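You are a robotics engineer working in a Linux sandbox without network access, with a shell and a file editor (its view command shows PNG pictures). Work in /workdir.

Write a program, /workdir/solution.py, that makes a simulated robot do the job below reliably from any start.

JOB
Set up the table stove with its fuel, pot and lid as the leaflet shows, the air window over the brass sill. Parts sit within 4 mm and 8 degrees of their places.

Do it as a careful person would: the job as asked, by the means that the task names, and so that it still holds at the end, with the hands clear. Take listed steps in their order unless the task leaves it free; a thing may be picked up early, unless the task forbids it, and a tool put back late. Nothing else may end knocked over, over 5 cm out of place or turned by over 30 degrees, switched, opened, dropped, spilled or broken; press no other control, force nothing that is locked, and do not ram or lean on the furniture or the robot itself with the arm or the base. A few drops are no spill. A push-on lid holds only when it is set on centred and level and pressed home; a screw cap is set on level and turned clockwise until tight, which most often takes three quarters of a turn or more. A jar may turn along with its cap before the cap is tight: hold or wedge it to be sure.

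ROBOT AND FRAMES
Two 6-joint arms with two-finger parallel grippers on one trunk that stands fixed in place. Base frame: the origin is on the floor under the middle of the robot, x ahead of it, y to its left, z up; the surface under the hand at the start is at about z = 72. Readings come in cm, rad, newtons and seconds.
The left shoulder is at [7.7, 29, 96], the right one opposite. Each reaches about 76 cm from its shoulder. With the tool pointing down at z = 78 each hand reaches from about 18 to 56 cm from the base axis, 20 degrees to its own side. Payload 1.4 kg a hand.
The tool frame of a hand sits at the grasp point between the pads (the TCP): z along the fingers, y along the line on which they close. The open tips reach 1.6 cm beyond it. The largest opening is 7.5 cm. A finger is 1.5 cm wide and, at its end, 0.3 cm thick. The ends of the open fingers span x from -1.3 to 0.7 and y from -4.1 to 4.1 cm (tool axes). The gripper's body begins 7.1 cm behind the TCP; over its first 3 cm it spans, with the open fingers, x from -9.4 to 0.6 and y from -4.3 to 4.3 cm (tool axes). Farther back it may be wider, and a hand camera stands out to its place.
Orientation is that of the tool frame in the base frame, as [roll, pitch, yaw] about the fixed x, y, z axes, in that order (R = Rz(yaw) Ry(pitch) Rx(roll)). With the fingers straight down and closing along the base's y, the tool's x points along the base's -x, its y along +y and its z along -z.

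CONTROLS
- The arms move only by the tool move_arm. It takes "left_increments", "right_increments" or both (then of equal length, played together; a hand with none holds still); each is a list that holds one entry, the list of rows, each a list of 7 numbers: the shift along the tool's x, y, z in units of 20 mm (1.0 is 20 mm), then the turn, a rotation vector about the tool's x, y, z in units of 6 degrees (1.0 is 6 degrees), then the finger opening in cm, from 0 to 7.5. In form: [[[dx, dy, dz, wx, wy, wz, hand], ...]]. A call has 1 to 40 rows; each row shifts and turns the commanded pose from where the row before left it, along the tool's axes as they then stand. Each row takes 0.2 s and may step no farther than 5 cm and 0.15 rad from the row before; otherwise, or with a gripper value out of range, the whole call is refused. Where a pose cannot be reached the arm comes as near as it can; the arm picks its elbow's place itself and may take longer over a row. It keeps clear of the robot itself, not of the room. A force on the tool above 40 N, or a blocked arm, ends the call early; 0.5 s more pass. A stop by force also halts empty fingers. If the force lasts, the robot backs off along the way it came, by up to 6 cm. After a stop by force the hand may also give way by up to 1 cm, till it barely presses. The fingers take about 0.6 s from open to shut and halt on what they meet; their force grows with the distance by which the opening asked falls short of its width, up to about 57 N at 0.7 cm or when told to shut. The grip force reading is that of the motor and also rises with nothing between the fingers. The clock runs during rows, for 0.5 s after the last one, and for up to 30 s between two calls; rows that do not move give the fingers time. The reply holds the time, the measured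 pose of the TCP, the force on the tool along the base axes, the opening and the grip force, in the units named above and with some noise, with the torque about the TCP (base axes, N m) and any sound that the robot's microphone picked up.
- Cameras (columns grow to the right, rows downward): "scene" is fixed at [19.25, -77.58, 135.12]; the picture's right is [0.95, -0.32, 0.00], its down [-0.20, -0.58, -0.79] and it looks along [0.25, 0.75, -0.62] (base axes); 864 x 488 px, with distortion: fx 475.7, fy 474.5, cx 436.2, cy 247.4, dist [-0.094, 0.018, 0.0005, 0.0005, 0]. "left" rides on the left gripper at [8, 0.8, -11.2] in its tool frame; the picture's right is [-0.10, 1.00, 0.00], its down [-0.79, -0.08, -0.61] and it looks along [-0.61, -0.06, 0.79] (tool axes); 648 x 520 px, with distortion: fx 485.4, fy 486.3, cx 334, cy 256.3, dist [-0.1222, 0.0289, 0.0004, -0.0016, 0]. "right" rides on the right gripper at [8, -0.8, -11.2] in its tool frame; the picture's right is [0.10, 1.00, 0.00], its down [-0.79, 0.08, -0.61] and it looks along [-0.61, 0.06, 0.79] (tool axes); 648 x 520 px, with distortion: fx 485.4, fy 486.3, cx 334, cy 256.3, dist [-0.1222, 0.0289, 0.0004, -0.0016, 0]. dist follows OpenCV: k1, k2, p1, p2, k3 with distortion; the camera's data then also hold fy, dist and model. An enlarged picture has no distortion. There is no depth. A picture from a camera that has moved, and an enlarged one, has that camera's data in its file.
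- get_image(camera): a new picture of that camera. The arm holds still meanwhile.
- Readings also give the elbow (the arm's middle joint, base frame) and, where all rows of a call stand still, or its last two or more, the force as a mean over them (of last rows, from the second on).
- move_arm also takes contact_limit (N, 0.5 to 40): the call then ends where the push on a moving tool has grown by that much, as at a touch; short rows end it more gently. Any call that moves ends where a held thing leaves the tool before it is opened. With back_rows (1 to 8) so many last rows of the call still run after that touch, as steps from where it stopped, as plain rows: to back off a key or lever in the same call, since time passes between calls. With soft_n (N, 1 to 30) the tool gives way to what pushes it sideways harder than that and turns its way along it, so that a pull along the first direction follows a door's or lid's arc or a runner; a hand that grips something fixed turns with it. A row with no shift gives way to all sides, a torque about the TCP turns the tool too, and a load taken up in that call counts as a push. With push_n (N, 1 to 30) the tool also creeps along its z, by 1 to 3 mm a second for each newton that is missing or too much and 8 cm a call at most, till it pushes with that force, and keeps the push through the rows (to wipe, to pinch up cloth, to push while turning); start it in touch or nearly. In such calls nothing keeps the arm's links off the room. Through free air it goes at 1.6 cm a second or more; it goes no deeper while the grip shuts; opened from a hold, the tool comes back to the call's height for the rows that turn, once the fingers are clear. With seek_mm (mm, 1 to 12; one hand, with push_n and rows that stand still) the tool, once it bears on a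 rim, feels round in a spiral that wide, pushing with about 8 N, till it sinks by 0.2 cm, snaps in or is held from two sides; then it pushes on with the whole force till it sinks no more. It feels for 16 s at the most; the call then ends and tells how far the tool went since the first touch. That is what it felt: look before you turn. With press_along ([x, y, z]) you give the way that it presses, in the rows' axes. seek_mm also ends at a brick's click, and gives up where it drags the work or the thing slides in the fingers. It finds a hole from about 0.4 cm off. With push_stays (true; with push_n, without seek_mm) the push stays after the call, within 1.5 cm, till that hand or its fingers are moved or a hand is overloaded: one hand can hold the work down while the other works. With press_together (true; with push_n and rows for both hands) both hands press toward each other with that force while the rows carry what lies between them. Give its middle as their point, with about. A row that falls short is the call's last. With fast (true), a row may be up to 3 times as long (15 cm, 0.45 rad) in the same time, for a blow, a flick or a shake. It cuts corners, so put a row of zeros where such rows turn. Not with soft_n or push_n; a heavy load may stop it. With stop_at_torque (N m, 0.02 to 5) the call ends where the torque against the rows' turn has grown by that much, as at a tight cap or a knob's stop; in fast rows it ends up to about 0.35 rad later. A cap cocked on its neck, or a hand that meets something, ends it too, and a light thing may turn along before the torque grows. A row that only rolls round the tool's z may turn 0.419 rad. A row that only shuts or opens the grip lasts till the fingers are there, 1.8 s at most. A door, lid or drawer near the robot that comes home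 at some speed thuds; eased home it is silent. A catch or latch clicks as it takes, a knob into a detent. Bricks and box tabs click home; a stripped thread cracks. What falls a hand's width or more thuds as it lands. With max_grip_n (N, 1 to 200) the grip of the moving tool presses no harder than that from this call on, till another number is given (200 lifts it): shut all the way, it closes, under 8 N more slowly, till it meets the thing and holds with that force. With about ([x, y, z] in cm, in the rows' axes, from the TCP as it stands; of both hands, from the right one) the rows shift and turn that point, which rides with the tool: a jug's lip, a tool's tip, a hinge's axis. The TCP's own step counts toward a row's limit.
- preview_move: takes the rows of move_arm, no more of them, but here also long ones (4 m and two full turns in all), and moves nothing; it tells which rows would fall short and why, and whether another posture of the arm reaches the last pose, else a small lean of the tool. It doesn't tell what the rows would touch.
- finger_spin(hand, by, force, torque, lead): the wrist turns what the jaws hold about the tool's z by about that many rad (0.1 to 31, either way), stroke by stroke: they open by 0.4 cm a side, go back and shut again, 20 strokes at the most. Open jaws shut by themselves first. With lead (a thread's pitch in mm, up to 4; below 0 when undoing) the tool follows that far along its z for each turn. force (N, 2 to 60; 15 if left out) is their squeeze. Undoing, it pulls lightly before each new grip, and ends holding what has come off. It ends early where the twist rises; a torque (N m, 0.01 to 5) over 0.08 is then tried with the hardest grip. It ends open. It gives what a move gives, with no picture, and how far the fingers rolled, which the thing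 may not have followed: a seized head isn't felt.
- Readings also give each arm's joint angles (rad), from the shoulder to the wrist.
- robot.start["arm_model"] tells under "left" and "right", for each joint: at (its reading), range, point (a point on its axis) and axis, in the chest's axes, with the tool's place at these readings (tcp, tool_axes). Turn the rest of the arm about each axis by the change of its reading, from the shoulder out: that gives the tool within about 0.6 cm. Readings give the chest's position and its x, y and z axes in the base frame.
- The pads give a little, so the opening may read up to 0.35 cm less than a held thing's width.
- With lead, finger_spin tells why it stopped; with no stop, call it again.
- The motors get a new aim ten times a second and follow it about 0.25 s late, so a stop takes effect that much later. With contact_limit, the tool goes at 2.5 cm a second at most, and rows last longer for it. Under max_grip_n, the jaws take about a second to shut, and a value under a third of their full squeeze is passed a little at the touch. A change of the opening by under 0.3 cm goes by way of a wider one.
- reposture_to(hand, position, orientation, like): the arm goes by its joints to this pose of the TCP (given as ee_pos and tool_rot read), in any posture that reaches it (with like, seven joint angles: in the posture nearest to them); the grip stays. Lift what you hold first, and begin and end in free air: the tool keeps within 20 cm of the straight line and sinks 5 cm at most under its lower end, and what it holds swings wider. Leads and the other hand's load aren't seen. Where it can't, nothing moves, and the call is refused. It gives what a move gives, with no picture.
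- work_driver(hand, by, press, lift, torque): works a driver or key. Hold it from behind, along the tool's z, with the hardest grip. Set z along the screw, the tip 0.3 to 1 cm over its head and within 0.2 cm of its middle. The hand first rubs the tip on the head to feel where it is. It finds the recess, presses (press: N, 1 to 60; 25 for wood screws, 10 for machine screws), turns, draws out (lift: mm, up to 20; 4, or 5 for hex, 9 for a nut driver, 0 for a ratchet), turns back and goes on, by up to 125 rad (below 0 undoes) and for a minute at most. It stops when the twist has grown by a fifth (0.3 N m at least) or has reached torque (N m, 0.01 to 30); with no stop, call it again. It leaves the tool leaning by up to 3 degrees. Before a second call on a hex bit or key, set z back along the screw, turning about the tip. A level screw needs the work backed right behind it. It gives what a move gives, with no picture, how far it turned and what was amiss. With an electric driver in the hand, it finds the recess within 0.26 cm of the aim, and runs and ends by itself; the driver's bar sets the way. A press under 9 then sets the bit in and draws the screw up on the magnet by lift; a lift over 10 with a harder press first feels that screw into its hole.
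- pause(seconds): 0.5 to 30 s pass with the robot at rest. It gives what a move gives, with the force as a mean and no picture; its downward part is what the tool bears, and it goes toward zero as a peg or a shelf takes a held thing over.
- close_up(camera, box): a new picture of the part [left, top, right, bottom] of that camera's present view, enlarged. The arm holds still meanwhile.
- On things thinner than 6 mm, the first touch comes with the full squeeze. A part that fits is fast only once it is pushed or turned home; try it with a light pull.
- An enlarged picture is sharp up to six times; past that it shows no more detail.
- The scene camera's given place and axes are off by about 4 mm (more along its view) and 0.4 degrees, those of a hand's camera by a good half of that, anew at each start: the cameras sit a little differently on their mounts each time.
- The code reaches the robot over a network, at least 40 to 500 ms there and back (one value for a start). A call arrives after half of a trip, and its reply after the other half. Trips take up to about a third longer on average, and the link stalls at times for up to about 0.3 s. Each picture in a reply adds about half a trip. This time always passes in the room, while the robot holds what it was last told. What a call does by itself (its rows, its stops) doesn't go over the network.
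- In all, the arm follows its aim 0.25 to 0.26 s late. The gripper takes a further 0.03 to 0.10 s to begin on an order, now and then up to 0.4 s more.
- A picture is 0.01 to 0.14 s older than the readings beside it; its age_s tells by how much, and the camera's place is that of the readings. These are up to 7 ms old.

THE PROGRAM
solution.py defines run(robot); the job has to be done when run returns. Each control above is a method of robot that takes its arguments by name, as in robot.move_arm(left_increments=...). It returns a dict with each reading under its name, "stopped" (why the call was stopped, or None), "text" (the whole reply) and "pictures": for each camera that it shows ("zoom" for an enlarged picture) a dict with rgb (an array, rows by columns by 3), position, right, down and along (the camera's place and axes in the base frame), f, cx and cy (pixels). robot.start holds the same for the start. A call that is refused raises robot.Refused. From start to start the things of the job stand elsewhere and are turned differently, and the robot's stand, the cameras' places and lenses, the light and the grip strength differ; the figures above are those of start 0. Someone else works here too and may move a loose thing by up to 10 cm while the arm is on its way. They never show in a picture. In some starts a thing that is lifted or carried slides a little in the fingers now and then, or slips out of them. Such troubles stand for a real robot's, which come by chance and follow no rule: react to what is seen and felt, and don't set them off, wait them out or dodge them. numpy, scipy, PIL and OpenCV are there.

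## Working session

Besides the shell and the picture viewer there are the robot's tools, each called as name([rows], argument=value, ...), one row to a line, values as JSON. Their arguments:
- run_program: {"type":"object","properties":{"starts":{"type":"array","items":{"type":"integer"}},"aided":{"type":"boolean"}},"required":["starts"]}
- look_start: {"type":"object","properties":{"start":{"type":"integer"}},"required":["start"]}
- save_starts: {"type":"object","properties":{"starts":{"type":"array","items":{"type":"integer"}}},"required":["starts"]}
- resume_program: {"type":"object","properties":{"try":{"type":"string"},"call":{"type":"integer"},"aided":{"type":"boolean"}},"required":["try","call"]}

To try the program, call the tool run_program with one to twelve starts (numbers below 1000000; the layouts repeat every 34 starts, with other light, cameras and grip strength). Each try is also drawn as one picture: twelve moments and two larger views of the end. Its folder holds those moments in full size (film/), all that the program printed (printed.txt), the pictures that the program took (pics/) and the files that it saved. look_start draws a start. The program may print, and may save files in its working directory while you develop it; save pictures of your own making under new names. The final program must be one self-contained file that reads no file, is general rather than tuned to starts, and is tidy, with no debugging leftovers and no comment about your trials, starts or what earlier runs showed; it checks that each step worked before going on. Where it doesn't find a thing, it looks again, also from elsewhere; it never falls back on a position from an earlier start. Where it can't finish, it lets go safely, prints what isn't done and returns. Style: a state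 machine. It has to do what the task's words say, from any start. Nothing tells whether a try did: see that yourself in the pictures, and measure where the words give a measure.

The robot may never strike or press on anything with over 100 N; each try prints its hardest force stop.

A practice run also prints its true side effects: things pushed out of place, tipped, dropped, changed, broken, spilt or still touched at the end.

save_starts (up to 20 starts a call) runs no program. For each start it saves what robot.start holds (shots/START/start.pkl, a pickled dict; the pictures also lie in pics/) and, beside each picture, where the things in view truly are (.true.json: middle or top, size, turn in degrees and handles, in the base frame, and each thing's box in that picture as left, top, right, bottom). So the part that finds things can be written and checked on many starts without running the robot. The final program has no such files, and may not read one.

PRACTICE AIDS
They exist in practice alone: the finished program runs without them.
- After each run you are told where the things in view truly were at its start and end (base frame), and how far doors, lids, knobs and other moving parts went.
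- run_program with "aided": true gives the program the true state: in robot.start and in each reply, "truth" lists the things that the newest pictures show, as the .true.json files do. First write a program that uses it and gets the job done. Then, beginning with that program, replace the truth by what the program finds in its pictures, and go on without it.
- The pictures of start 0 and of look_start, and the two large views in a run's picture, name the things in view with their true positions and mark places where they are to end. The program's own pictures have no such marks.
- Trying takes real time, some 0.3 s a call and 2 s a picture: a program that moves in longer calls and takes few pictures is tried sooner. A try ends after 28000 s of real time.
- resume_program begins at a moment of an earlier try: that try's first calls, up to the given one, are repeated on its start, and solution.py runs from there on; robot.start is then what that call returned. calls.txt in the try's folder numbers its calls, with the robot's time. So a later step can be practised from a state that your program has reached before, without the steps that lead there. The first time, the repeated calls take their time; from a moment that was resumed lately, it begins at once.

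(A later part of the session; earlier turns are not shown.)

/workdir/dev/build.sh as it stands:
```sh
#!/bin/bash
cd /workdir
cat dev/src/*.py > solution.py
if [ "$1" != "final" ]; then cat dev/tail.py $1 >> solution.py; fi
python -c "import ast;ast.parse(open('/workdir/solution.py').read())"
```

```bash
cd /workdir; cat dev/src/g_eyes.py
```

```text
# --------------------------------------------------------------------------------------
# Looking: follow the known parts from picture to picture, and find the missing ones
# --------------------------------------------------------------------------------------

FAIR_SCORE, GOOD_SCORE = 0.35, 0.43
SHARP = 7  # pixels to a cm
COLOUR_AXES = np.array([[1 / 3, 1 / 3, 1 / 3], [-1, 0, 1], [-0.5, 1, -0.5]], np.float32).T
WOOD, WOOD_TOLERANCE = (0, 0.03, -0.01), (0.3, 0.1, 0.035)
TABLE_XS, TABLE_YS = np.arange(12, 78, 0.7), np.arange(-64, 58, 0.7)
VIEW_ERROR = spread(0.3, 0.3, 0.02, 0.02)
TUMBLES = {0: 1, 22: 6, 45: 9, 68: 12, 90: 14, 125: 10, 160: 4}  # leans (degrees), each tried in so many directions


def bell(colours, middle, tolerance):
    return np.exp(-0.5 * (((colours - np.float32(middle)) / np.float32(tolerance)) ** 2).sum(-1))


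def standpoint(view):
    return tuple(np.round(view.told[:3, 3] / 15))


class Blockers:
    """All that may stand between a camera and a part."""

    def __init__(self, belief, camera):
        self.solids = [(name, PARTS[name].shape, frame, 0.15) for name, frame in belief.things().items()]
        self.solids += [(None, shape, frame, 1.5) for shape, frame in TRUNK]
        for side, arm in belief.arms.items():
            grow = 0.15 if side == camera else 0.3
            for shape in (PALM, *finger_solids(arm.width)):
                self.solids.append((side, shape, belief.pose(side), grow))
        balls = np.vstack([belief.body(side) for side in belief.arms if side != camera])
        self.balls = balls[balls[:, 3] > 1.25]

    def hide(self, eye, points, but):
        hidden = passes_through(eye, points, self.balls[:, :3], self.balls[:, 3] + 0.5)
        for name, shape, frame, grow in self.solids:
            if name not in but:
                hidden |= shape.hides(apply(inverse(frame), eye), apply(inverse(frame), points), grow)
        return hidden


class Shot:
    """One picture, with what was believed when it was taken."""

    def __init__(self, belief, camera, picture):
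        self.belief, self.camera, self.view = belief, camera, View(picture)

    def frame(self):
        return self.belief.viewpoint(self.camera, self.view).pose

    def seen(self, name):
        return self.belief.seen_from(self.camera, self.view, name)

    def fit(self, name, box=None):
        frame, blockers = self.frame(), Blockers(self.belief, self.camera)
        return EdgeFit(self.view, PARTS[name].shape,
                       lambda spots: blockers.hide(frame[:3, 3], apply(frame, spots), but=[name]), box)

    def is_sharp(self, name):
        """Whether the picture has pixels enough for the thing's details."""
        return self.view.f / length(self.seen(name).pose[:3, 3]) > SHARP

    def accept(self, name, match):
        self.belief.update(self.camera, self.view, name, match, PARTS[name].shape.extent)

    @cached_property
    def clear(self):
        """Where the robot itself does not cover the table."""
        rows, columns = self.view.valid.shape
        pixels = grid(np.arange(3, columns, 6), np.arange(3, rows, 6), [0])[:, :2]
        frame, rays = self.frame(), np.c_[(pixels - self.view.centre) / self.view.f, np.ones(len(pixels))]
        hidden = Blockers(self.belief, self.camera).hide(frame[:3, 3], apply(frame, 200 * rays), but=PARTS)
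        hidden = cv2.dilate(hidden.reshape(-1, len(range(3, rows, 6))).T.astype(np.uint8), np.ones((3, 3)))
        return self.view.valid & (cv2.resize(hidden, (columns, rows), interpolation=cv2.INTER_NEAREST) == 0)

    @cached_property
    def colours(self):
        """The picture's colours against that of the table top."""
        at = self.view.indices(apply(inverse(self.frame()), grid(range(22, 62), range(-40, 34), [TABLE])))
        tones = self.view.tone[at][self.clear[at]]
        tones = tones[(tones[:, 0] > tones[:, 1]) & (tones[:, 0] > tones[:, 2] + 0.25)]
        return (self.view.tone - (np.median(tones, axis=0) if len(tones) > 20 else (5.15, 5.05, 4.7))) @ COLOUR_AXES

    def likeness(self, name, known=()):
        """How likely each pixel is to show this thing, and not the table or one of the known things."""
        own = bell(self.colours, PARTS[name].looks.colour, PARTS[name].looks.tolerance)
        rest = bell(self.colours, WOOD, WOOD_TOLERANCE) + 0.05
        for other in known:
            outline = self.view.project(apply(self.seen(other).pose, PARTS[other].shape.points)).astype(np.int32)
            inside = cv2.fillConvexPoly(np.zeros_like(own), cv2.convexHull(outline), 1)
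            rest += inside * (0.1 + 3 * bell(self.colours, PARTS[other].looks.colour, PARTS[other].looks.tolerance))
        return own / (own + rest)

    def vacant(self, name, places, known):
        """Whether the middle of the thing could be at these places, for all that stands around."""
        looks, free = PARTS[name].looks, np.ones(len(places), bool)
        middles, radius = places + looks.patch.mean(axis=0) * [1, 1, 0], length(looks.patch[:, :2]).min()
        for other in known:
            spots = apply(inverse(self.belief.pose(other)), middles + Z)
            free &= PARTS[other].shape.distance(spots) > min(radius, 3.0)
        return free

    def has_colour(self, name, relative):
        looks = PARTS[name].looks
        at = self.view.indices(apply(relative, looks.patch))
        colours = self.colours[at][self.clear[at]]
        return len(colours) > 5 and bell(np.median(colours, axis=0), looks.colour, looks.tolerance) > 0.15

    def candidates(self, likeness, places, patch, surround, allowed, least):
        """Those of a grid of places at which the patch is most alike and the surround least, best first."""
        into_camera, means = inverse(self.frame()), []
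        for points in (patch, surround):
            at = self.view.indices(apply(into_camera, places)[:, None] + points @ into_camera[:3, :3].T)
            count = self.clear[at].sum(1)
            means.append((likeness[at] * self.clear[at]).sum(1) / np.maximum(count, 0.6 * len(points)))
        response = (means[0] - 0.7 * means[1]) * allowed
        table = cv2.GaussianBlur(response.reshape(len(TABLE_XS), -1), (0, 0), 0.8)
        peaks = np.flatnonzero((table >= cv2.dilate(table, np.ones((9, 9)))) & (table > least))
        return places[peaks[np.argsort(-table.ravel()[peaks])]]

    def discover(self, name, known):
        """The best match for a thing that may stand anywhere on the table, and its pose there."""
        part, fit, best = PARTS[name], self.fit(name), (Match(None), None)
        eye, places = self.belief.viewpoint(self.camera, self.view), grid(TABLE_XS, TABLE_YS, [TABLE])
        places = self.candidates(self.likeness(name), places, part.looks.patch, part.looks.surround,
                                 self.vacant(name, places, known), 0.25)
        for place, yaw in itertools.product(places[:3], part.looks.yaws):
            guess = upright(*place, yaw * DEG)
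            seen = eye.inverse() @ Estimate(guess, 0 * eye.slope)
            sight = unit(inverse(seen.pose)[:3, 3])
            firmness = np.linalg.inv(self.belief.doubt(seen) + spread(10, 0.05, 0.003, 0.18))
            firmness[:3, :3] += (np.eye(3) - np.outer(sight, sight)) / (0.4 + 0.07 * part.shape.radius) ** 2
            match = fit.match(seen.pose, np.linalg.inv(firmness))
            if match.share > 0.5 and match.score > best[0].score and self.has_colour(name, match.pose):
                found = eye.pose @ match.pose
                best = match, upright(*found[:2, 3], TABLE, yaw_of(found))
        return best

    def discover_in_hand(self, name, doubt):
        """The best match for a held part that has slid down between the pads or swung about them."""
        side, link, fit = self.belief.parents[name], self.belief.links[name], self.fit(name)
        tool, down = self.seen(side).pose, -self.belief.pose(side)[2, :3] * [1, 0, 1]
        doubt = doubt + adjoint(inverse(link)) @ SLID @ adjoint(inverse(link)).T
        matches = [fit.match(tool @ nudge(np.r_[down * slide, Y * swing]) @ link, doubt)
                   for slide in np.arange(0.5, PARTS[name].depth + 0.5) for swing in (0, -0.27, 0.27)]
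        return max(matches, key=lambda match: match.score)

    def front_votes(self, name):
        """For each of a thing's four sides, whether the picture speaks for (1) or against (-1) it as the front."""
        looks, relative, votes = PARTS[name].looks, self.seen(name).pose, np.zeros(4)
        fit = self.fit(name, looks.mark)
        for quarter in range(4 if self.is_sharp(name) else 0):
            turned = relative @ upright(0, 0, 0, quarter * np.pi / 2)
            if len(fit.visible(turned)[0]) >= looks.mark_points:
                score = fit.refine(turned, turned, np.eye(6) * 1e6, (1.0,)).score
                votes[quarter] = int(score > 0.48) - int(score < 0.36)
        return votes


class Clue:
    """What one picture tells of a lost part, which may lie anyhow, also on other things."""

    def __init__(self, shot, name, known):
        self.part, self.eye, self.fit = PARTS[name], shot.frame(), shot.fit(name)
        self.view, self.likeness, self.blueness = shot.view, shot.likeness(name, known), shot.colours[..., 1]
        radius, places = self.part.shape.radius, grid(TABLE_XS, TABLE_YS, [TABLE])
        places[:, 2] += 0.6 * radius + np.max([PARTS[other].shape.roof(shot.belief.pose(other), places)
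                                               for other in known - {"leaflet"}] + [0 * places[:, 2]], axis=0)
        patch, surround = (radius * points @ self.eye[:3, :3].T
                           for points in (rings((0.25, 0), (0.5, 0), (0.7, 0)), ring(1.4, 0)))
        sharp = self.view.f / length(places - self.eye[:3, 3]) > SHARP
        self.places = shot.candidates(self.likeness, places, patch, surround, sharp, 0.1)[:5]

    def mean(self, layer, relative, points):
        """The mean of a layer of the picture at those of these points that are in view."""
        spots = apply(relative, points)
        spots = spots[self.view.shows(spots) & ~self.fit.hidden(spots)]
        return layer[self.view.indices(spots)].mean() if len(spots) else 0.1

    def match(self, frame, doubt):
        """The best match near a pose in the room. It scores less where it lacks the part's colours."""
        match, looks = self.fit.match(inverse(self.eye) @ frame, doubt), self.part.looks
        score = match.score - max(0.2 - self.mean(self.likeness, match.pose, looks.patch), 0)
        if looks.bands:
            facing = (unit(inverse(match.pose)[:3, 3]) * [1, 1, 0]) @ unit(looks.bands[0] * [1, 1, 0]).T > 0.25
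            upper, lower = (self.mean(self.blueness, match.pose, band[facing]) for band in looks.bands)
            score -= np.clip(lower - upper, 0, 0.2)
        return Match(self.eye @ match.pose, score, match.share * (match.weight is not None), match.weight)

    def depth_doubt(self, frame):
        sight = np.r_[unit(apply(inverse(frame), self.eye[:3, 3])), 0, 0, 0]
        return np.outer(sight, sight) * 2.3 ** 2

    def guesses(self):
        """At each likely place, the few different poses that match best."""
        shape, middle = self.part.shape, shift(self.part.shape.middle)
        doubt = adjoint(middle) @ spread(*[0.3 + 0.2 * shape.radius] * 2, 0.2, 0.2) @ adjoint(middle).T
        for place in self.places:
            frames = [pose(turn(axis * lean * DEG) @ turn(Z * yaw * DEG), place) @ inverse(middle)
                      for lean, count in TUMBLES.items() if lean <= max(90, self.part.hold.tilts[1])
                      for axis in ring(1, 0, count) for yaw in self.part.looks.yaws]
            matches, best = [self.match(frame, doubt + self.depth_doubt(frame)) for frame in frames], []
            for match in sorted(matches, key=lambda match: -match.score):
                is_new = all(match.pose[:3, 2] @ other[:3, 2] < np.cos(15 * DEG) for other in best)
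                best += [match.pose] if is_new and match.score > FAIR_SCORE and match.share > 0.3 else []
            yield from best[:3]


class Trail:
    """The clues to a lost part. What one of them suggests, the others have to bear out."""

    def __init__(self, belief, name):
        self.belief, self.name, self.clues, self.guesses = belief, name, [], []

    def add(self, shot, known):
        self.clues.append(Clue(shot, self.name, known))
        frames = [shot.discover(self.name, known)[1], *self.clues[-1].guesses()]
        self.guesses += [(frame, len(self.clues) - 1, []) for frame in frames if frame is not None]

    def weigh(self, frame, source, matches):
        """How much all the clues speak for a guess, and its pose as they show it together."""
        doubt = FALLEN + self.clues[source].depth_doubt(frame)
        matches += [clue.match(frame, doubt) for clue in self.clues[len(matches):]]
        scores, shares = np.array([(match.score, match.share) for match in matches]).T
        sights = unit(np.array([clue.eye[:3, 3] for clue in self.clues]) - frame[:3, 3])
        alike = sights @ sights.T > np.cos(15 * DEG)
        votes = shares * (scores - FAIR_SCORE - 0.04 * lean_of(frame) / np.pi) / np.maximum(alike @ shares, 1)
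        firmness, pull = np.linalg.inv(doubt), np.zeros(6)
        for match in itertools.compress(matches, votes > 0):
            weight = np.linalg.solve(np.eye(6) + match.weight @ VIEW_ERROR, match.weight) * match.share
            firmness, pull = firmness + weight, pull + weight @ difference(frame, match.pose)
        borne_out = votes[~alike[source]].sum() > 0.1
        return votes.sum() * borne_out, frame @ nudge(np.linalg.solve(firmness, pull)), source

    def could_rest(self, frame, known):
        """Whether the part would touch the table or another thing there, and pass through neither."""
        points = apply(frame, PARTS[self.name].shape.points)
        gaps = [PARTS[other].shape.distance(apply(inverse(self.belief.pose(other)), points)) for other in known]
        gaps = np.min([points[:, 2] - TABLE, *gaps], axis=0)
        return gaps.min() < 0.8 and (gaps < -0.5).mean() < 0.03

    def twins(self, frame):
        """The poses in which the part looks much as it does in this one."""
        part, middle = PARTS[self.name], shift(PARTS[self.name].shape.middle)
        if not part.looks.mark and not part.looks.bands:
            return [frame]
        return [frame @ middle @ pose(turn(X * flip) @ turn(Z * yaw * DEG)) @ inverse(middle)
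                for flip in (0, np.pi) for yaw in (QUARTERS if part.looks.mark else [0])]

    def verdict(self, known):
        """The part's pose, once there are clues enough to be sure of it."""
        results = sorted((self.weigh(*guess) for guess in self.guesses), key=lambda result: -result[0])
        for evidence, frame, source in results if len(self.clues) > 3 else []:
            if evidence > 0.3 and self.could_rest(frame, known):
                twins = [self.weigh(twin, source, []) for twin in self.twins(frame)]
                return max(twins, key=lambda result: result[0])[1]
        return None


class Eyes:
    def __init__(self, robot, belief):
        self.robot, self.belief = robot, belief
        self.missing, self.witnesses, self.trails = set(PARTS), {name: set() for name in PARTS}, {}
        self.votes = {name: np.zeros(4) for name, part in PARTS.items() if part.looks.mark is not None}

    def knows(self, name, witnesses=1):
        """Whether the thing has been seen where it stands from so many places, and its front if it has one."""
        votes = self.votes.get(name, np.array([1, 0, 0, 0]))
        return (name not in self.missing and len(self.witnesses[name]) >= witnesses
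                and votes[0] >= max(0, votes[1:].max() + 1))

    def trace(self, names):
        """From now on, these parts are sought in any pose and in several pictures together."""
        self.missing.update(names)
        self.trails = {name: Trail(self.belief, name) for name in names}

    def calibrate(self, side, picture):
        """Learns from the fingers how the hand's camera sits on its mount."""
        shot = Shot(self.belief, side, picture)
        seen, fingers = shot.seen(side), finger_outline(self.belief.arms[side].width)
        fit = EdgeFit(shot.view, fingers, lambda spots: np.zeros(len(spots), bool))
        match = fit.match(seen.pose, self.belief.doubt(seen))
        if match.score > GOOD_SCORE:
            self.belief.update(side, shot.view, side, match, fingers.extent)

    def picture(self, camera, points):
        """A new picture, enlarged to these points if there are any and they fill little of the view."""
        lens = self.robot.start["pictures"][camera]
        size, middle = np.array(lens["rgb"].shape[1::-1]), np.array([lens["cx"], lens["cy"]])
        if points is not None:
            spots = apply(inverse(self.belief.pose(camera + " camera")), points)
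            pixels = np.clip(spots[:, :2] / np.maximum(spots[:, 2:], 1) * lens["f"] + middle, 0, size)
            half = size * max(1 / 12, ((np.ptp(pixels, axis=0) / 2 + 15) / size).max())
            if half[0] < 0.42 * size[0]:
                centre = np.clip((pixels.min(axis=0) + pixels.max(axis=0)) / 2, half, size - half)
                box = [int(edge) for edge in (*(centre - half), *(centre + half))]
                return self.robot.close_up(camera=camera, box=box)["pictures"]["zoom"]
        return self.robot.get_image(camera=camera)["pictures"][camera]

    def look(self, camera, focus=(), zoom=False):
        """Takes a picture and returns the things recognised in it; those in `focus` may have shifted."""
        things = self.belief.things()
        points = np.vstack([apply(things[name], PARTS[name].shape.points) for name in focus]) if zoom else None
        return self.study(camera, self.picture(camera, points), focus)

    def study(self, camera, picture, focus=()):
        self.belief.catch_up()
        shot = Shot(self.belief, camera, picture)
        names = sorted(self.belief.things(), key=lambda name: (name == "leaflet", -PARTS[name].shape.extent))
        names = [name for name in names if self.belief.parents[name] or name not in self.trails]
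        seen = {name for name in names if self.track(shot, name, name in focus)}
        seen |= self.find_missing(shot)
        self.follow_trails(shot)
        for name in seen:
            self.witnesses[name].add(standpoint(shot.view))
        for name in seen & set(self.votes):
            if not focus and self.belief.parents[name] is None:  # only an overview shows the marks well
                self.count_votes(name, shot.front_votes(name))
        return seen

    def count_votes(self, name, news):
        """Turns the thing's likeliest side to the front. A mark that was seen counts even where it is missed later."""
        votes = self.votes[name] + np.where(self.votes[name] > 0, news.clip(0), news)
        self.votes[name] = np.roll(votes, -votes.argmax())
        self.belief.turn_about_z(name, votes.argmax() * np.pi / 2)

    def track(self, shot, name, restless):
        """Whether the picture shows the thing about where it was. If it should and doesn't, the thing is missing."""
        parent = self.belief.parents[name]
        held = parent in self.belief.arms
        jolt = IN_HAND * 2 if held else SET_DOWN if parent else PUSHED if self.belief.on_table(name) else FALLEN
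        seen, fit = shot.seen(name), shot.fit(name)
        doubt = self.belief.doubt(seen) + spread(0.03, 0.03, 0.004, 0.005)
        match = fit.match(seen.pose, doubt)
        if match.share < 0.2:
            return False
        if restless or match.score < GOOD_SCORE:
            wider = fit.match(seen.pose, doubt + jolt)
            miss = difference(seen.pose, wider.pose)
            if wider.score > max(FAIR_SCORE + 0.03, match.score - 0.02) and miss @ np.linalg.solve(doubt, miss) > 25:
                self.belief.loosen(name, jolt)
                match = wider
        if held and match.score < GOOD_SCORE + 0.05:
            slid = shot.discover_in_hand(name, doubt)
            if slid.score > max(GOOD_SCORE, match.score + 0.08):
                self.belief.attach(name, parent, inverse(shot.seen(parent).pose) @ slid.pose, jolt)
                match = slid
        if match.score < (FAIR_SCORE if len(self.witnesses[name]) > 1 else GOOD_SCORE):
            if not held and (match.share > 0.6 if parent is None else match.share > 0.4 and shot.is_sharp(name)):
                self.missing.add(name)
            return False
        self.belief.loosen(name, jolt / 400)
        shot.accept(name, match)
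        self.missing.discard(name)
        return True

    def find_missing(self, shot):
        found = set()
        known = set(self.belief.things()) - self.missing
        finds = {name: shot.discover(name, known) for name in self.missing - set(self.trails)}
        for name in sorted(finds, key=lambda name: -finds[name][0].score):
            match, place = finds[name]
            if match.score < GOOD_SCORE or not shot.vacant(name, place[None, :3, 3], known | found)[0]:
                continue
            self.note_find(name, place, ANYWHERE, [])
            shot.accept(name, match)
            found.add(name)
        return found

    def follow_trails(self, shot):
        known = set(self.belief.things()) - self.missing
        for name in self.missing & set(self.trails):
            trail = self.trails[name]
            trail.add(shot, known)
            frame = trail.verdict(known)
            if frame is not None:
                self.note_find(name, frame, FALLEN, [clue.view for clue in trail.clues])
                self.belief.settle(name)
        self.trails = {name: trail for name, trail in self.trails.items() if name in self.missing}

    def note_find(self, name, frame, doubt, views):
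        self.belief.attach(name, None, frame, doubt)
        self.missing.discard(name)
        self.witnesses[name] = {standpoint(view) for view in views}
        if name in self.votes:
            self.votes[name][:] = 0
```

```bash
cd /workdir; cat dev/t_dbg.py dev/t_plan.py dev/replay.py dev/summ.py; cp -r dev/src dev/old/src_027; cp solution.py dev/old/solution_027.py; dev/build.sh; grep -c Recorder solution.py; ls shots
```

```text
exec(open('/workdir/dev/t_plan.py').read().split("for s in map")[0])
def setup(s):
    st,th=shot(s); tr=truth_of(th.values()); R=Fake(st); arms={k:Arm(R,k) for k in('left','right')}
    B=Belief(arms,st['pictures'])
    for k,sg in(('left',1),('right',-1)): arms[k].q=arms[k].kin.solve(tool_pose([30,42*sg,102],-.4*sg,.1))
    if 'leaflet' in tr: tr['leaflet']=tr['leaflet']@upright(0,-9.65,0,np.pi/2)
    else: tr['leaflet']=upright(tr['base'][0,3]+13,tr['base'][1,3],72,0)
    for n,T in tr.items(): B.attach(n,None,T,ANYWHERE)
    return B,Planner(B)
def undump(run,call):
    d=pickle.load(open(f'/workdir/dev/dump_{run}_{call}.pkl','rb')); R=Fake(d['start']); arms={k:Arm(R,k) for k in('left','right')}
    B=Belief(arms,d['start']['pictures'])
    for k in('links','parents','errors','anchors','cov'): setattr(B,k,d[k])
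    for s,a in arms.items(): a.__dict__.update(d['arms'][s])
    P=Planner(B); P.table=d['table']; return B,P
exec(open('/workdir/dev/lib.py').read())
class Fake:
    def __init__(s,st): s.start=st
def desc(B,p,start):
    k=B.arms[p.side].kin; t=start@p.grip; g=p.goal@p.grip
    tilt=np.arctan2(t[2,0]*-1,-t[2,2])/DEG
    return '%s t%.0f c%.1f'%(p.side[0],tilt,p.cost)
for s in map(int,sys.argv[1:]):
    st,th=shot(s); tr=truth_of(th.values()); R=Fake(st); arms={k:Arm(R,k) for k in('left','right')}
    B=Belief(arms,st['pictures']); t0=time.time()
    for k,sg in(('left',1),('right',-1)): arms[k].q=arms[k].kin.solve(tool_pose([30,42*sg,102],-.4*sg,.1))
    if 'leaflet' in tr: tr['leaflet']=tr['leaflet']@upright(0,-9.65,0,np.pi/2)
    else: tr['leaflet']=upright(tr['base'][0,3]+13,tr['base'][1,3],72,0)
    for n,T in tr.items(): B.attach(n,None,T,ANYWHERE)
    P=Planner(B); P.note_table(); out=[]
    for n in ORDER:
        T=B.pose(n); p=P.plan(n,()); o=n[:2]+' '+(desc(B,p,T) if p else 'NONE')
        if p and not p.final:
            p2=P.transfer(n,p.goal,P.seats(n)); o+=' >> '+desc(B,p2,p.goal)
        out.append(o)
        sup=PARTS[n].seat.support; B.attach(n,sup,inverse(B.pose(sup))@P.seats(n)[0],SET_DOWN)
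    print(s,'%.0fs'%(time.time()-t0),tr['base'][:2,3].round(),' | '.join(out),flush=True)
"""replay.py RUN [calls to draw...]: runs the run's own solution.py on its recorded replies"""
import sys,os,pickle,numpy as np,cv2
def unpack(r):
    if isinstance(r,str): return r
    out=dict(r); out['pictures']={k:{**p,'rgb':cv2.imdecode(p['rgb'],-1)} for k,p in r['pictures'].items()}; return out
class Stop(BaseException): pass
class Replay:
    class Refused(Exception): pass
    def __init__(s,run,last=None): s.log=pickle.load(open(f'/workdir/runs/{run}/record.pkl','rb')); s.start=unpack(s.log[0][2]); s.i=0; s.last_=last
    def __getattr__(s,name):
        def call(**kw):
            s.i+=1
            if s.i>=len(s.log) or s.last_ and s.i>s.last_: raise Stop('end')
            n,k,r=s.log[s.i]
            if n!=name or k.get('camera')!=kw.get('camera'): raise Stop('diverged at %d: %s vs %s'%(s.i,n,name))
            if isinstance(r,str): raise s.Refused(r)
            return unpack(r)
        return call
def rgb_of(v): return np.clip(np.exp(v.tone)-25,0,255).astype(np.uint8)
def overlay(v,items,scale=1,gamma=.7):
    im=cv2.resize((255*(rgb_of(v)[...,::-1]/255.)**gamma).astype(np.uint8),None,fx=scale,fy=scale,interpolation=cv2.INTER_CUBIC)
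    for spots,col in items:
        for u in (v.project(spots)+.5)*scale-.5:
            if abs(u).max()<1e4: cv2.circle(im,(int(u[0]*16),int(u[1]*16)),14,col,-1,cv2.LINE_AA,4)
    return im
def tile(ims,n,path='/workdir/dev/m.png'):
    h=max(i.shape[0] for i in ims); w=max(i.shape[1] for i in ims)
    ims=[np.pad(i,((0,h-i.shape[0]),(0,w-i.shape[1]),(0,0))) for i in ims]
    while len(ims)%n: ims.append(ims[0]*0)
    cv2.imwrite(path,np.vstack([np.hstack(ims[i:i+n]) for i in range(0,len(ims),n)]))
def replay(run,last=None,hook=None,src=None,echo=False):
    G={'__name__':'sol'}; import types; m=types.ModuleType('sol'); sys.modules['sol']=m; G=m.__dict__
    exec(compile(open(src or f'/workdir/runs/{run}/solution.py').read(),'sol','exec'),G)
    G['ECHO']=echo
    if hook: G['HOOK']=lambda *a: hook(G,*a)
    rec=G['Recorder'](Replay(run,last)); G['_pack']=lambda r:r; job=G['Job'](rec); G['instrument'](job,rec)
    try: job.run()
    except Stop as e: print('stop:',e)
    return G,job,rec
def draw(G,job,camera,picture,scale=1):
    shot=G['Shot'](job.belief,camera,picture); items=[]
    for n in job.belief.things():
        rel=shot.seen(n).pose; pts=shot.fit(n).visible(rel)[0]
        items.append((G['apply'](rel,pts),(0,0,255) if n in job.eyes.missing else (0,255,0) if n!=job.name else (255,0,255)))
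    return overlay(shot.view,items,scale)
if __name__=='__main__':
    want=[int(a) for a in sys.argv[2:]]; ims=[]; sc=float(os.environ.get('SCALE',1))
    def hook(G,job,rec,camera,picture):
        if len(rec.log)-1 in want:
            im=draw(G,job,camera,picture,sc); cv2.putText(im,'%d %s'%(len(rec.log)-1,camera),(8,22),0,.7,(255,255,0),2); ims.append(im)
    replay(sys.argv[1],max(want),hook,os.environ.get('SRC'),bool(os.environ.get('ECHO')))
    tile(ims,min(len(ims),int(os.environ.get('COLS',2))))
import sys,re,glob
for f in sorted(sum((glob.glob(f'/workdir/runs/{a}*/log.txt') for a in sys.argv[1:]),[])):
    out='';part=None;downs=0;t=0;last=''
    for l in open(f):
        m=re.match(r"([A-Z]+) \[(?:'(\w+)')?\] call (\d+) t=(\d+)",l)
        if m:
            if downs: out+=str(downs); downs=0
            if m[1]=='RELEASE' or m[1]=='ALIGN' and prev=='LOWER' or m[1]=='FIND' and prev=='CHECK': out+='(%s)'%last
            if m[2]!=part and m[1]!='SURVEY': out+='\n  %s@%s t%s:'%(m[2],m[3],m[4]); part=m[2]
            prev=m[1]; out+=' '+{'RELEASE':'rel','RECOVER':'RECOVER','RETIRE':'end'}.get(m[1],m[1][:2].lower())
        elif l.startswith('  plan'): w=l.split(); out+='[%s %s %s t%s]'%(w[1][0],w[3],'' if w[5]=='True' else 'RELAY',w[7])
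        elif 'down miss' in l: downs+=1
        elif l.startswith('  !!'): out+=' !!'+l[5:90].strip()+'!!'
        elif 'offs mean' in l: m=re.search(r'max xy (\S+) z (\S+)\.\.(\S+)',l); last='%s %s'%(m[1],m[3])
    print(f.split('/')[-2]+out)
2
0
1
10
11
12
13
14
15
16
17
18
19
2
3
34
35
36
37
38
39
4
40
41
42
43
44
45
46
47
48
49
5
50
51
52
53
6
68
69
7
70
71
72
73
74
75
76
77
78
79
8
80
81
82
83
84
85
86
87
9
```

run_program(starts=[32,29], aided=true)

```text
start 32: the program ran to its end; ended at 1008 s after 376 calls; force stops 0; side effects: none; picture: runs/028_start32/film.png
truly, at the start (base frame, cm): slate stove base middle [55.0, -9.6, 74.3], turned -102.0 degrees; round ash pan middle [36.3, 7.9, 72.9], turned -108.0 degrees; brass fire cup middle [50.0, 21.8, 73.5], turned 163.0 degrees; blue fuel tablet middle [38.0, 17.8, 73.2], turned -153.0 degrees; clay stove middle [51.2, 9.2, 76.1], turned 97.0 degrees; iron cross trivet middle [34.6, -15.0, 72.8], turned -43.0 degrees; black stew pot middle [57.3, -31.6, 74.9], turned 104.0 degrees; wooden pot lid middle [37.3, -44.1, 73.9], turned -116.0 degrees
truly, at the end (base frame, cm): slate stove base middle [55.0, -9.6, 74.3], turned -102.0 degrees; round ash pan middle [55.0, -9.6, 74.5], turned -101.0 degrees; brass fire cup middle [55.0, -9.6, 76.9], turned 166.0 degrees; blue fuel tablet middle [55.1, -9.6, 78.6], turned -165.0 degrees; clay stove middle [55.0, -9.7, 77.7], turned -102.0 degrees; iron cross trivet middle [55.0, -9.7, 81.8], turned -102.0 degrees; black stew pot middle [55.0, -9.8, 84.8], turned 109.0 degrees; wooden pot lid middle [54.9, -9.7, 88.8], turned -102.0 degrees
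Trouble in CARRY: stopped in row 13 (right hand): the held thing left the tool; the commanded pose is now the measured one
Trouble in CARRY: stopped in row 11 (right hand): the held thing left the tool; the commanded pose is now the measured one
The stove is set up.

start 29: the program ran to its end; ended at 719 s after 340 calls; force stops 0; side effects: none; picture: runs/028_start29/film.png
truly, at the start (base frame, cm): slate stove base middle [55.7, -17.1, 74.3], turned -178.0 degrees; round ash pan middle [36.4, 6.7, 72.9], turned 168.0 degrees; brass fire cup middle [63.0, 19.6, 73.5], turned 77.0 degrees; blue fuel tablet middle [44.8, 24.5, 73.2], turned -108.0 degrees; clay stove middle [53.0, 6.5, 76.1], turned -163.0 degrees; iron cross trivet middle [33.8, -21.9, 72.8], turned -35.0 degrees; black stew pot middle [55.2, -39.4, 74.9], turned 160.0 degrees; wooden pot lid middle [34.0, -39.7, 73.9], turned -178.0 degrees
truly, at the end (base frame, cm): slate stove base middle [55.7, -17.1, 74.3], turned -178.0 degrees; round ash pan middle [55.7, -17.1, 74.5], turned 159.0 degrees; brass fire cup middle [55.8, -17.1, 76.9], turned 81.0 degrees; blue fuel tablet middle [55.9, -17.1, 78.6], turned -136.0 degrees; clay stove middle [55.7, -17.1, 77.7], turned -177.0 degrees; iron cross trivet middle [55.8, -17.1, 81.8], turned -87.0 degrees; black stew pot middle [55.8, -17.1, 84.8], turned 162.0 degrees; wooden pot lid middle [55.6, -17.1, 88.8], turned -176.0 degrees
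The stove is set up.
```

save_starts(starts=[20,21,22,23,24,25,26,27,28,29,30,31,32,33])

```text
shots/20: start.pkl, pics/000_scene.true.json, pics/000_right.true.json, pics/000_left.true.json
shots/21: start.pkl, pics/000_scene.true.json, pics/000_right.true.json, pics/000_left.true.json
shots/22: start.pkl, pics/000_scene.true.json, pics/000_right.true.json, pics/000_left.true.json
shots/23: start.pkl, pics/000_scene.true.json, pics/000_right.true.json, pics/000_left.true.json
shots/24: start.pkl, pics/000_scene.true.json, pics/000_right.true.json, pics/000_left.true.json
shots/25: start.pkl, pics/000_scene.true.json, pics/000_right.true.json, pics/000_left.true.json
shots/26: start.pkl, pics/000_scene.true.json, pics/000_right.true.json, pics/000_left.true.json
shots/27: start.pkl, pics/000_scene.true.json, pics/000_right.true.json, pics/000_left.true.json
shots/28: start.pkl, pics/000_scene.true.json, pics/000_right.true.json, pics/000_left.true.json
shots/29: start.pkl, pics/000_scene.true.json, pics/000_right.true.json, pics/000_left.true.json
shots/30: start.pkl, pics/000_scene.true.json, pics/000_right.true.json, pics/000_left.true.json
shots/31: start.pkl, pics/000_scene.true.json, pics/000_right.true.json, pics/000_left.true.json
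shots/32: start.pkl, pics/000_scene.true.json, pics/000_right.true.json, pics/000_left.true.json
shots/33: start.pkl, pics/000_scene.true.json, pics/000_right.true.json, pics/000_left.true.json
```

```bash
cd /workdir; python dev/summ.py 028; grep -n "\['cup'\]" runs/028_start32/log.txt | head; awk '/PLAN \[.cup.\]/,/PLAN \[.tablet.\]/' runs/028_start32/log.txt | cut -c1-200 | head -120
```

```text
028_start29 wa su fi
  pan@17 t47: pl[r 0.27  t25] re gr RECOVER fi pl[r 0.44  t25] re gr1 li ca al2 lo(0.02 -0.04) rel ch(0.02 -0.04) fi
  cup@64 t146: pl[l 1.98 RELAY t30] re gr1 li ca al3 lo(0.10 0.59) rel ch(0.10 0.59) fi pl[r 0.26  t25] re gr1 li ca al3 lo(0.12 0.02) rel ch(0.12 0.02) fi
  tablet@128 t279: pl[r 2.75  t45] re gr1 li ca al3 lo(0.13 -0.01) rel ch(0.13 -0.01) fi
  stove@163 t352: pl[r 0.70  t35] re gr1 li ca al6 lo(0.10 0.50) al4 lo(0.16 0.54) al2 lo(0.14 0.54) al3 lo(0.08 0.02) rel ch(0.08 0.02) fi
  trivet@230 t489: pl[r 0.94  t25] re gr1 li ca al4 lo(0.09 0.07) rel ch(0.09 0.07) fi
  pot@264 t561: pl[r 0.28  t25] re gr1 li ca al2 lo(0.02 -0.07) rel ch(0.02 -0.07) fi
  lid@296 t621: pl[r 1.13  t25] re gr2 li ca al3 lo(0.08 0.07) rel ch(0.08 0.07) fi re end
028_start32 wa su fi
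  pan@11 t30: pl[r 0.31  t25] re gr1 li ca !!Interrupted stopped in row 13 (right hand): the held thing left the tool; the command!! RECOVER fi pl[r 0.33  t25] re gr1 li ca al5 lo(0.05 -0.02) rel ch(0.05 -0.02) fi
  cup@72 t222: pl[l 1.47  t45] re gr1 li ca al3 lo(0.28 -0.06) al2 lo(0.08 0.86) al2 lo(0.10 0.90) al2 lo(0.29 0.82) al3 lo(0.26 -0.05) rel ch(0.26 -0.05) fi
  tablet@142 t376: pl[r 0.62  t30] re gr2 li ca al2 lo(0.12 -0.03) rel ch(0.12 -0.03) fi
  stove@176 t455: pl[l 2.28 RELAY t20] re gr1 li ca al3 lo(0.04 0.58) rel ch(0.04 0.58) fi pl[r 0.79  t25] re gr1 li ca al5 lo(0.12 0.05) rel ch(0.12 0.05) fi
  trivet@241 t611: pl[r 0.60  t25] re gr1 li ca !!Interrupted stopped in row 11 (right hand): the held thing left the tool; the command!! RECOVER fi pl[r 0.60  t25] re gr2 li ca al4 lo(0.09 0.08) rel ch(0.09 0.08) fi
  pot@298 t820: pl[r 0.27  t25] re gr1 li ca al4 lo(0.04 -0.01) rel ch(0.04 -0.01) fi
  lid@332 t895: pl[r 2.45  t35] re gr2 li ca al3 lo(0.08 0.05) rel ch(0.08 0.05) fi re end
72:PLAN ['cup'] call 72 t=222 real=297
74:REACH ['cup'] call 72 t=222 real=297
76:GRASP ['cup'] call 76 t=235 real=309
81:LIFT ['cup'] call 81 t=248 real=321
84:CARRY ['cup'] call 83 t=250 real=326
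89:ALIGN ['cup'] call 91 t=269 real=357
97:LOWER ['cup'] call 96 t=284 real=375
102:ALIGN ['cup'] call 101 t=294 real=390
108:LOWER ['cup'] call 105 t=303 real=402
113:ALIGN ['cup'] call 110 t=312 real=418
PLAN ['cup'] call 72 t=222 real=297
  plan left cost 1.47 final True tilt 45 goal [ 54.57 -10.25  75.33] lean 0
REACH ['cup'] call 72 t=222 real=297
   look 76 left f485 st0.63/0.9 po0.63/0.5 cu0.55/0.8  
GRASP ['cup'] call 76 t=235 real=309
   look 78 left f485 st0.55/0.4 cu0.61/1.0  
   down miss [-0.07 -0.03 -0.02]
   look 80 left f485 st0.75/0.3 cu0.60/1.0  
  width 4.77
LIFT ['cup'] call 81 t=248 real=321
   look 83 left f485 st0.67/0.4 cu0.63/0.8   rel [-4.56 31.49  1.05] true [-5.  31.3  1.1] tilt 0.6/0
  grip err [ 0.1   0.01 -0.03  0.   -0.   -0.  ]
CARRY ['cup'] call 83 t=250 real=326
   look 85 left f485 st0.63/0.6 po0.66/0.3 cu0.62/0.8 le0.71/0.3   rel [-3.59 25.56  9.88] true [-4.1 25.5  9.9] tilt 0.1/0
   look 87 left f485 ba0.57/0.5 st0.62/0.2 po0.66/0.5 pa0.60/0.8 cu0.64/0.8   rel [-1.7  11.46  9.61] true [-1.9 11.4  9.6] tilt 0.3/0
   look 90 left f485 ba0.61/0.5 po0.64/0.6 pa0.64/0.6 cu0.64/0.8 le0.64/0.2   rel [0.01 0.16 5.43] true [0.  0.2 5.5] tilt 0.3/0
   look 91 right f895 ba0.55/0.8 st0.64/0.3 pa0.58/0.8 cu0.60/0.4   rel [0.05 0.19 5.49] true [0.  0.1 5.5] tilt 0.2/0
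ALIGN ['cup'] call 91 t=269 real=357
   down miss [ 0.15 -0.32  0.47]
   look 93 left f485 ba0.63/0.5 po0.64/0.6 pa0.65/0.6 cu0.66/0.8   rel [ 0.07 -0.46  4.77] true [ 0.  -0.4  4.8] tilt 0.5/1
   look 94 right f888 ba0.57/0.8 st0.62/0.3 pa0.57/0.8 cu0.60/0.4   rel [ 0.05 -0.42  4.76] true [ 0.  -0.4  4.8] tilt 0.6/1
   down miss [-0.02 -0.25  0.24]
   offs mean [-0.01 -0.26  0.24] max xy 0.26 z 0.24..0.25 trim [-4.3   1.58  8.58  1.13 -5.69 -4.38] F [0.1, 0.2, 0.7]
   down miss [ 0.02 -0.08  0.02]
   offs mean [ 0.03 -0.08  0.02] max xy 0.09 z 0.02..0.02 trim [-4.6   1.06  9.53  1.35 -5.94 -4.61] F [0.0, -0.3, 2.2]
LOWER ['cup'] call 96 t=284 real=375
   offs mean [ 0.03 -0.08  1.87] max xy 0.09 z 1.87..1.87 trim [-4.6   1.06  9.53  1.35 -5.94 -4.61] F [0.0, -0.3, 2.2]
   look 99 left f485 ba0.58/0.5 po0.59/0.6 pa0.58/0.6 cu0.65/0.8   rel [ 0.09 -0.01  2.61] true [0.  0.  2.7] tilt 0.2/0
   look 100 right f888 ba0.59/0.7 pa0.56/0.6 cu0.63/0.4   rel [0.15 0.23 2.51] true [0.  0.  2.7] tilt 0.6/0
   offs mean [ 0.12  0.26 -0.06] max xy 0.28 z -0.07..-0.06 trim [-4.6   1.06  9.53  1.35 -5.94 -4.61] F [-2.8, 2.3, 1.0]
ALIGN ['cup'] call 101 t=294 real=390
   down miss [-0.01  0.27 -0.11]
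   look 103 left f485 ba0.64/0.4 po0.63/0.6 pa0.63/0.7 cu0.63/0.8   rel [-0.07  0.03  4.4 ] true [-0.1  0.   4.4] tilt 0.9/1
   look 104 right f888 ba0.57/0.8 st0.62/0.3 pa0.56/0.8 cu0.60/0.4   rel [-0.04  0.06  4.41] true [-0.1  0.   4.5] tilt 0.8/1
   down miss [ 0.01  0.04 -0.01]
   offs mean [ 0.    0.04 -0.01] max xy 0.04 z -0.01..-0.01 trim [-2.91  1.75  7.98 -0.5  -3.91 -2.93] F [-1.4, 0.0, 1.1]
LOWER ['cup'] call 105 t=303 real=402
   offs mean [0.   0.04 1.84] max xy 0.04 z 1.84..1.84 trim [-2.91  1.75  7.98 -0.5  -3.91 -2.93] F [-1.4, 0.0, 1.1]
   look 108 left f485 ba0.61/0.5 po0.65/0.6 pa0.58/0.7 cu0.64/0.8   rel [0.11 0.   3.43] true [0.  0.  3.5] tilt 0.2/0
   look 109 right f888 ba0.58/0.7 pa0.56/0.7 cu0.60/0.4   rel [0.11 0.04 3.44] true [0.  0.  3.5] tilt 0.2/0
   offs mean [0.06 0.05 0.86] max xy 0.08 z 0.86..0.86 trim [-2.91  1.75  7.98 -0.5  -3.91 -2.93] F [-4.7, 2.2, 1.5]
ALIGN ['cup'] call 110 t=312 real=418
   down miss [0.17 0.07 0.22]
   look 112 left f485 ba0.61/0.5 po0.63/0.6 pa0.64/0.7 cu0.63/0.8   rel [0.22 0.05 4.62] true [0.2 0.  4.7] tilt 0.2/0
   look 113 right f888 ba0.58/0.8 st0.66/0.3 pa0.57/0.8 cu0.61/0.4   rel [0.24 0.06 4.61] true [0.2 0.  4.7] tilt 0.3/0
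   down miss [-0.01  0.04 -0.09]
   offs mean [-0.    0.03 -0.09] max xy 0.03 z -0.09..-0.09 trim [-2.02  3.12  5.76  2.61 -5.04 -4.63] F [-0.1, -0.2, 2.1]
LOWER ['cup'] call 114 t=321 real=431
   offs mean [-0.    0.03  1.76] max xy 0.03 z 1.76..1.76 trim [-2.02  3.12  5.76  2.61 -5.04 -4.63] F [-0.1, -0.2, 2.1]
   look 117 left f485 ba0.60/0.5 po0.64/0.6 pa0.58/0.7 cu0.65/0.8   rel [0.13 0.01 3.46] true [0.1 0.  3.5] tilt 0.2/0
   look 118 right f888 ba0.59/0.7 pa0.56/0.7 cu0.59/0.4   rel [0.13 0.04 3.47] true [0.1 0.  3.5] tilt 0.2/0
   offs mean [0.09 0.05 0.9 ] max xy 0.10 z 0.89..0.90 trim [-2.02  3.12  5.76  2.61 -5.04 -4.63] F [-4.1, 1.8, 0.0]
ALIGN ['cup'] call 119 t=330 real=448
   down miss [-0.    0.23 -0.27]
   look 121 left f485 ba0.63/0.4 po0.65/0.6 pa0.61/0.7 cu0.65/0.8   rel [0.02 0.17 4.13] true [0.  0.1 4.2] tilt 0.4/0
   look 122 right f885 ba0.58/0.8 st0.59/0.2 pa0.57/0.8 cu0.61/0.4   rel [0.03 0.2  4.15] true [0.  0.1 4.2] tilt 0.3/0
   down miss [0.07 0.02 0.13]
   offs mean [0.07 0.03 0.13] max xy 0.08 z 0.13..0.13 trim [-0.54  2.76  5.5   1.41 -3.95 -2.64] F [-0.1, -0.9, 0.9]
LOWER ['cup'] call 123 t=340 real=463
   offs mean [0.07 0.03 1.98] max xy 0.08 z 1.98..1.98 trim [-0.54  2.76  5.5   1.41 -3.95 -2.64] F [-0.1, -0.9, 0.9]
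   look 126 left f485 ba0.60/0.5 po0.64/0.6 pa0.58/0.6 cu0.66/0.8   rel [0.12 0.   3.46] true [0.1 0.  3.5] tilt 0.1/0
   look 127 right f885 ba0.59/0.7 pa0.57/0.7 cu0.66/0.4   rel [0.2  0.22 3.39] true [0.1 0.  3.5] tilt 0.7/0
   offs mean [0.17 0.24 0.81] max xy 0.29 z 0.81..0.82 trim [-0.54  2.76  5.5   1.41 -3.95 -2.64] F [-3.6, 1.8, 1.5]
ALIGN ['cup'] call 128 t=349 real=478
   down miss [0.14 0.07 0.02]
   look 130 left f485 ba0.61/0.4 po0.64/0.6 pa0.62/0.7 cu0.63/0.9   rel [ 0.13 -0.19  4.04] true [ 0.1 -0.2  4.1] tilt 1.0/1
   look 131 right f885 ba0.59/0.7 st0.63/0.3 pa0.57/0.8 cu0.60/0.5   rel [0.2  0.07 3.96] true [ 0.1 -0.2  4.1] tilt 1.3/1
   down miss [-0.01 -0.1   0.1 ]
   offs mean [-0.01 -0.12  0.1 ] max xy 0.12 z 0.10..0.11 trim [ 0.2   2.63  6.7   1.81 -3.21 -4.86] F [-0.3, -0.4, -0.1]
   down miss [ 0.05 -0.06  0.11]
   offs mean [ 0.05 -0.08  0.11] max xy 0.09 z 0.11..0.12 trim [ 0.64  2.7   7.92  1.34 -0.96 -3.63] F [0.5, -1.3, 0.8]
LOWER ['cup'] call 133 t=363 real=499
   offs mean [ 0.05 -0.08  1.96] max xy 0.09 z 1.96..1.97 trim [ 0.64  2.7   7.92  1.34 -0.96 -3.63] F [0.5, -1.3, 0.8]
   look 136 left f485 ba0.60/0.5 po0.61/0.6 pa0.56/0.6 cu0.65/0.9   rel [ 0.06 -0.02  2.61] true [0.  0.  2.7] tilt 0.5/1
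   look 137 right f885 ba0.59/0.7 pa0.58/0.6 cu0.61/0.4   rel [0.14 0.21 2.52] true [0.  0.  2.7] tilt 0.7/1
   offs mean [ 0.1   0.24 -0.06] max xy 0.26 z -0.07..-0.05 trim [ 0.64  2.7   7.92  1.34 -0.96 -3.63] F [-3.3, 2.5, 0.7]
RELEASE ['cup'] call 137 t=368 real=514
CHECK ['cup'] call 140 t=376 real=520
   look 141 left f485 ba0.66/0.3 po0.60/0.6 cu0.59/0.9 le0.70/0.3   rel [ 0.13 -0.04  2.55] true [0.  0.  2.6] tilt 0.3/0
   look 142 right f2541 pa0.57/0.4 cu0.65/1.0   rel [0.07 0.   2.59] true [0.  0.  2.6] tilt 0.1/0
FIND ['cup'] call 142 t=376 real=524
PLAN ['tablet'] call 142 t=376 real=524
```

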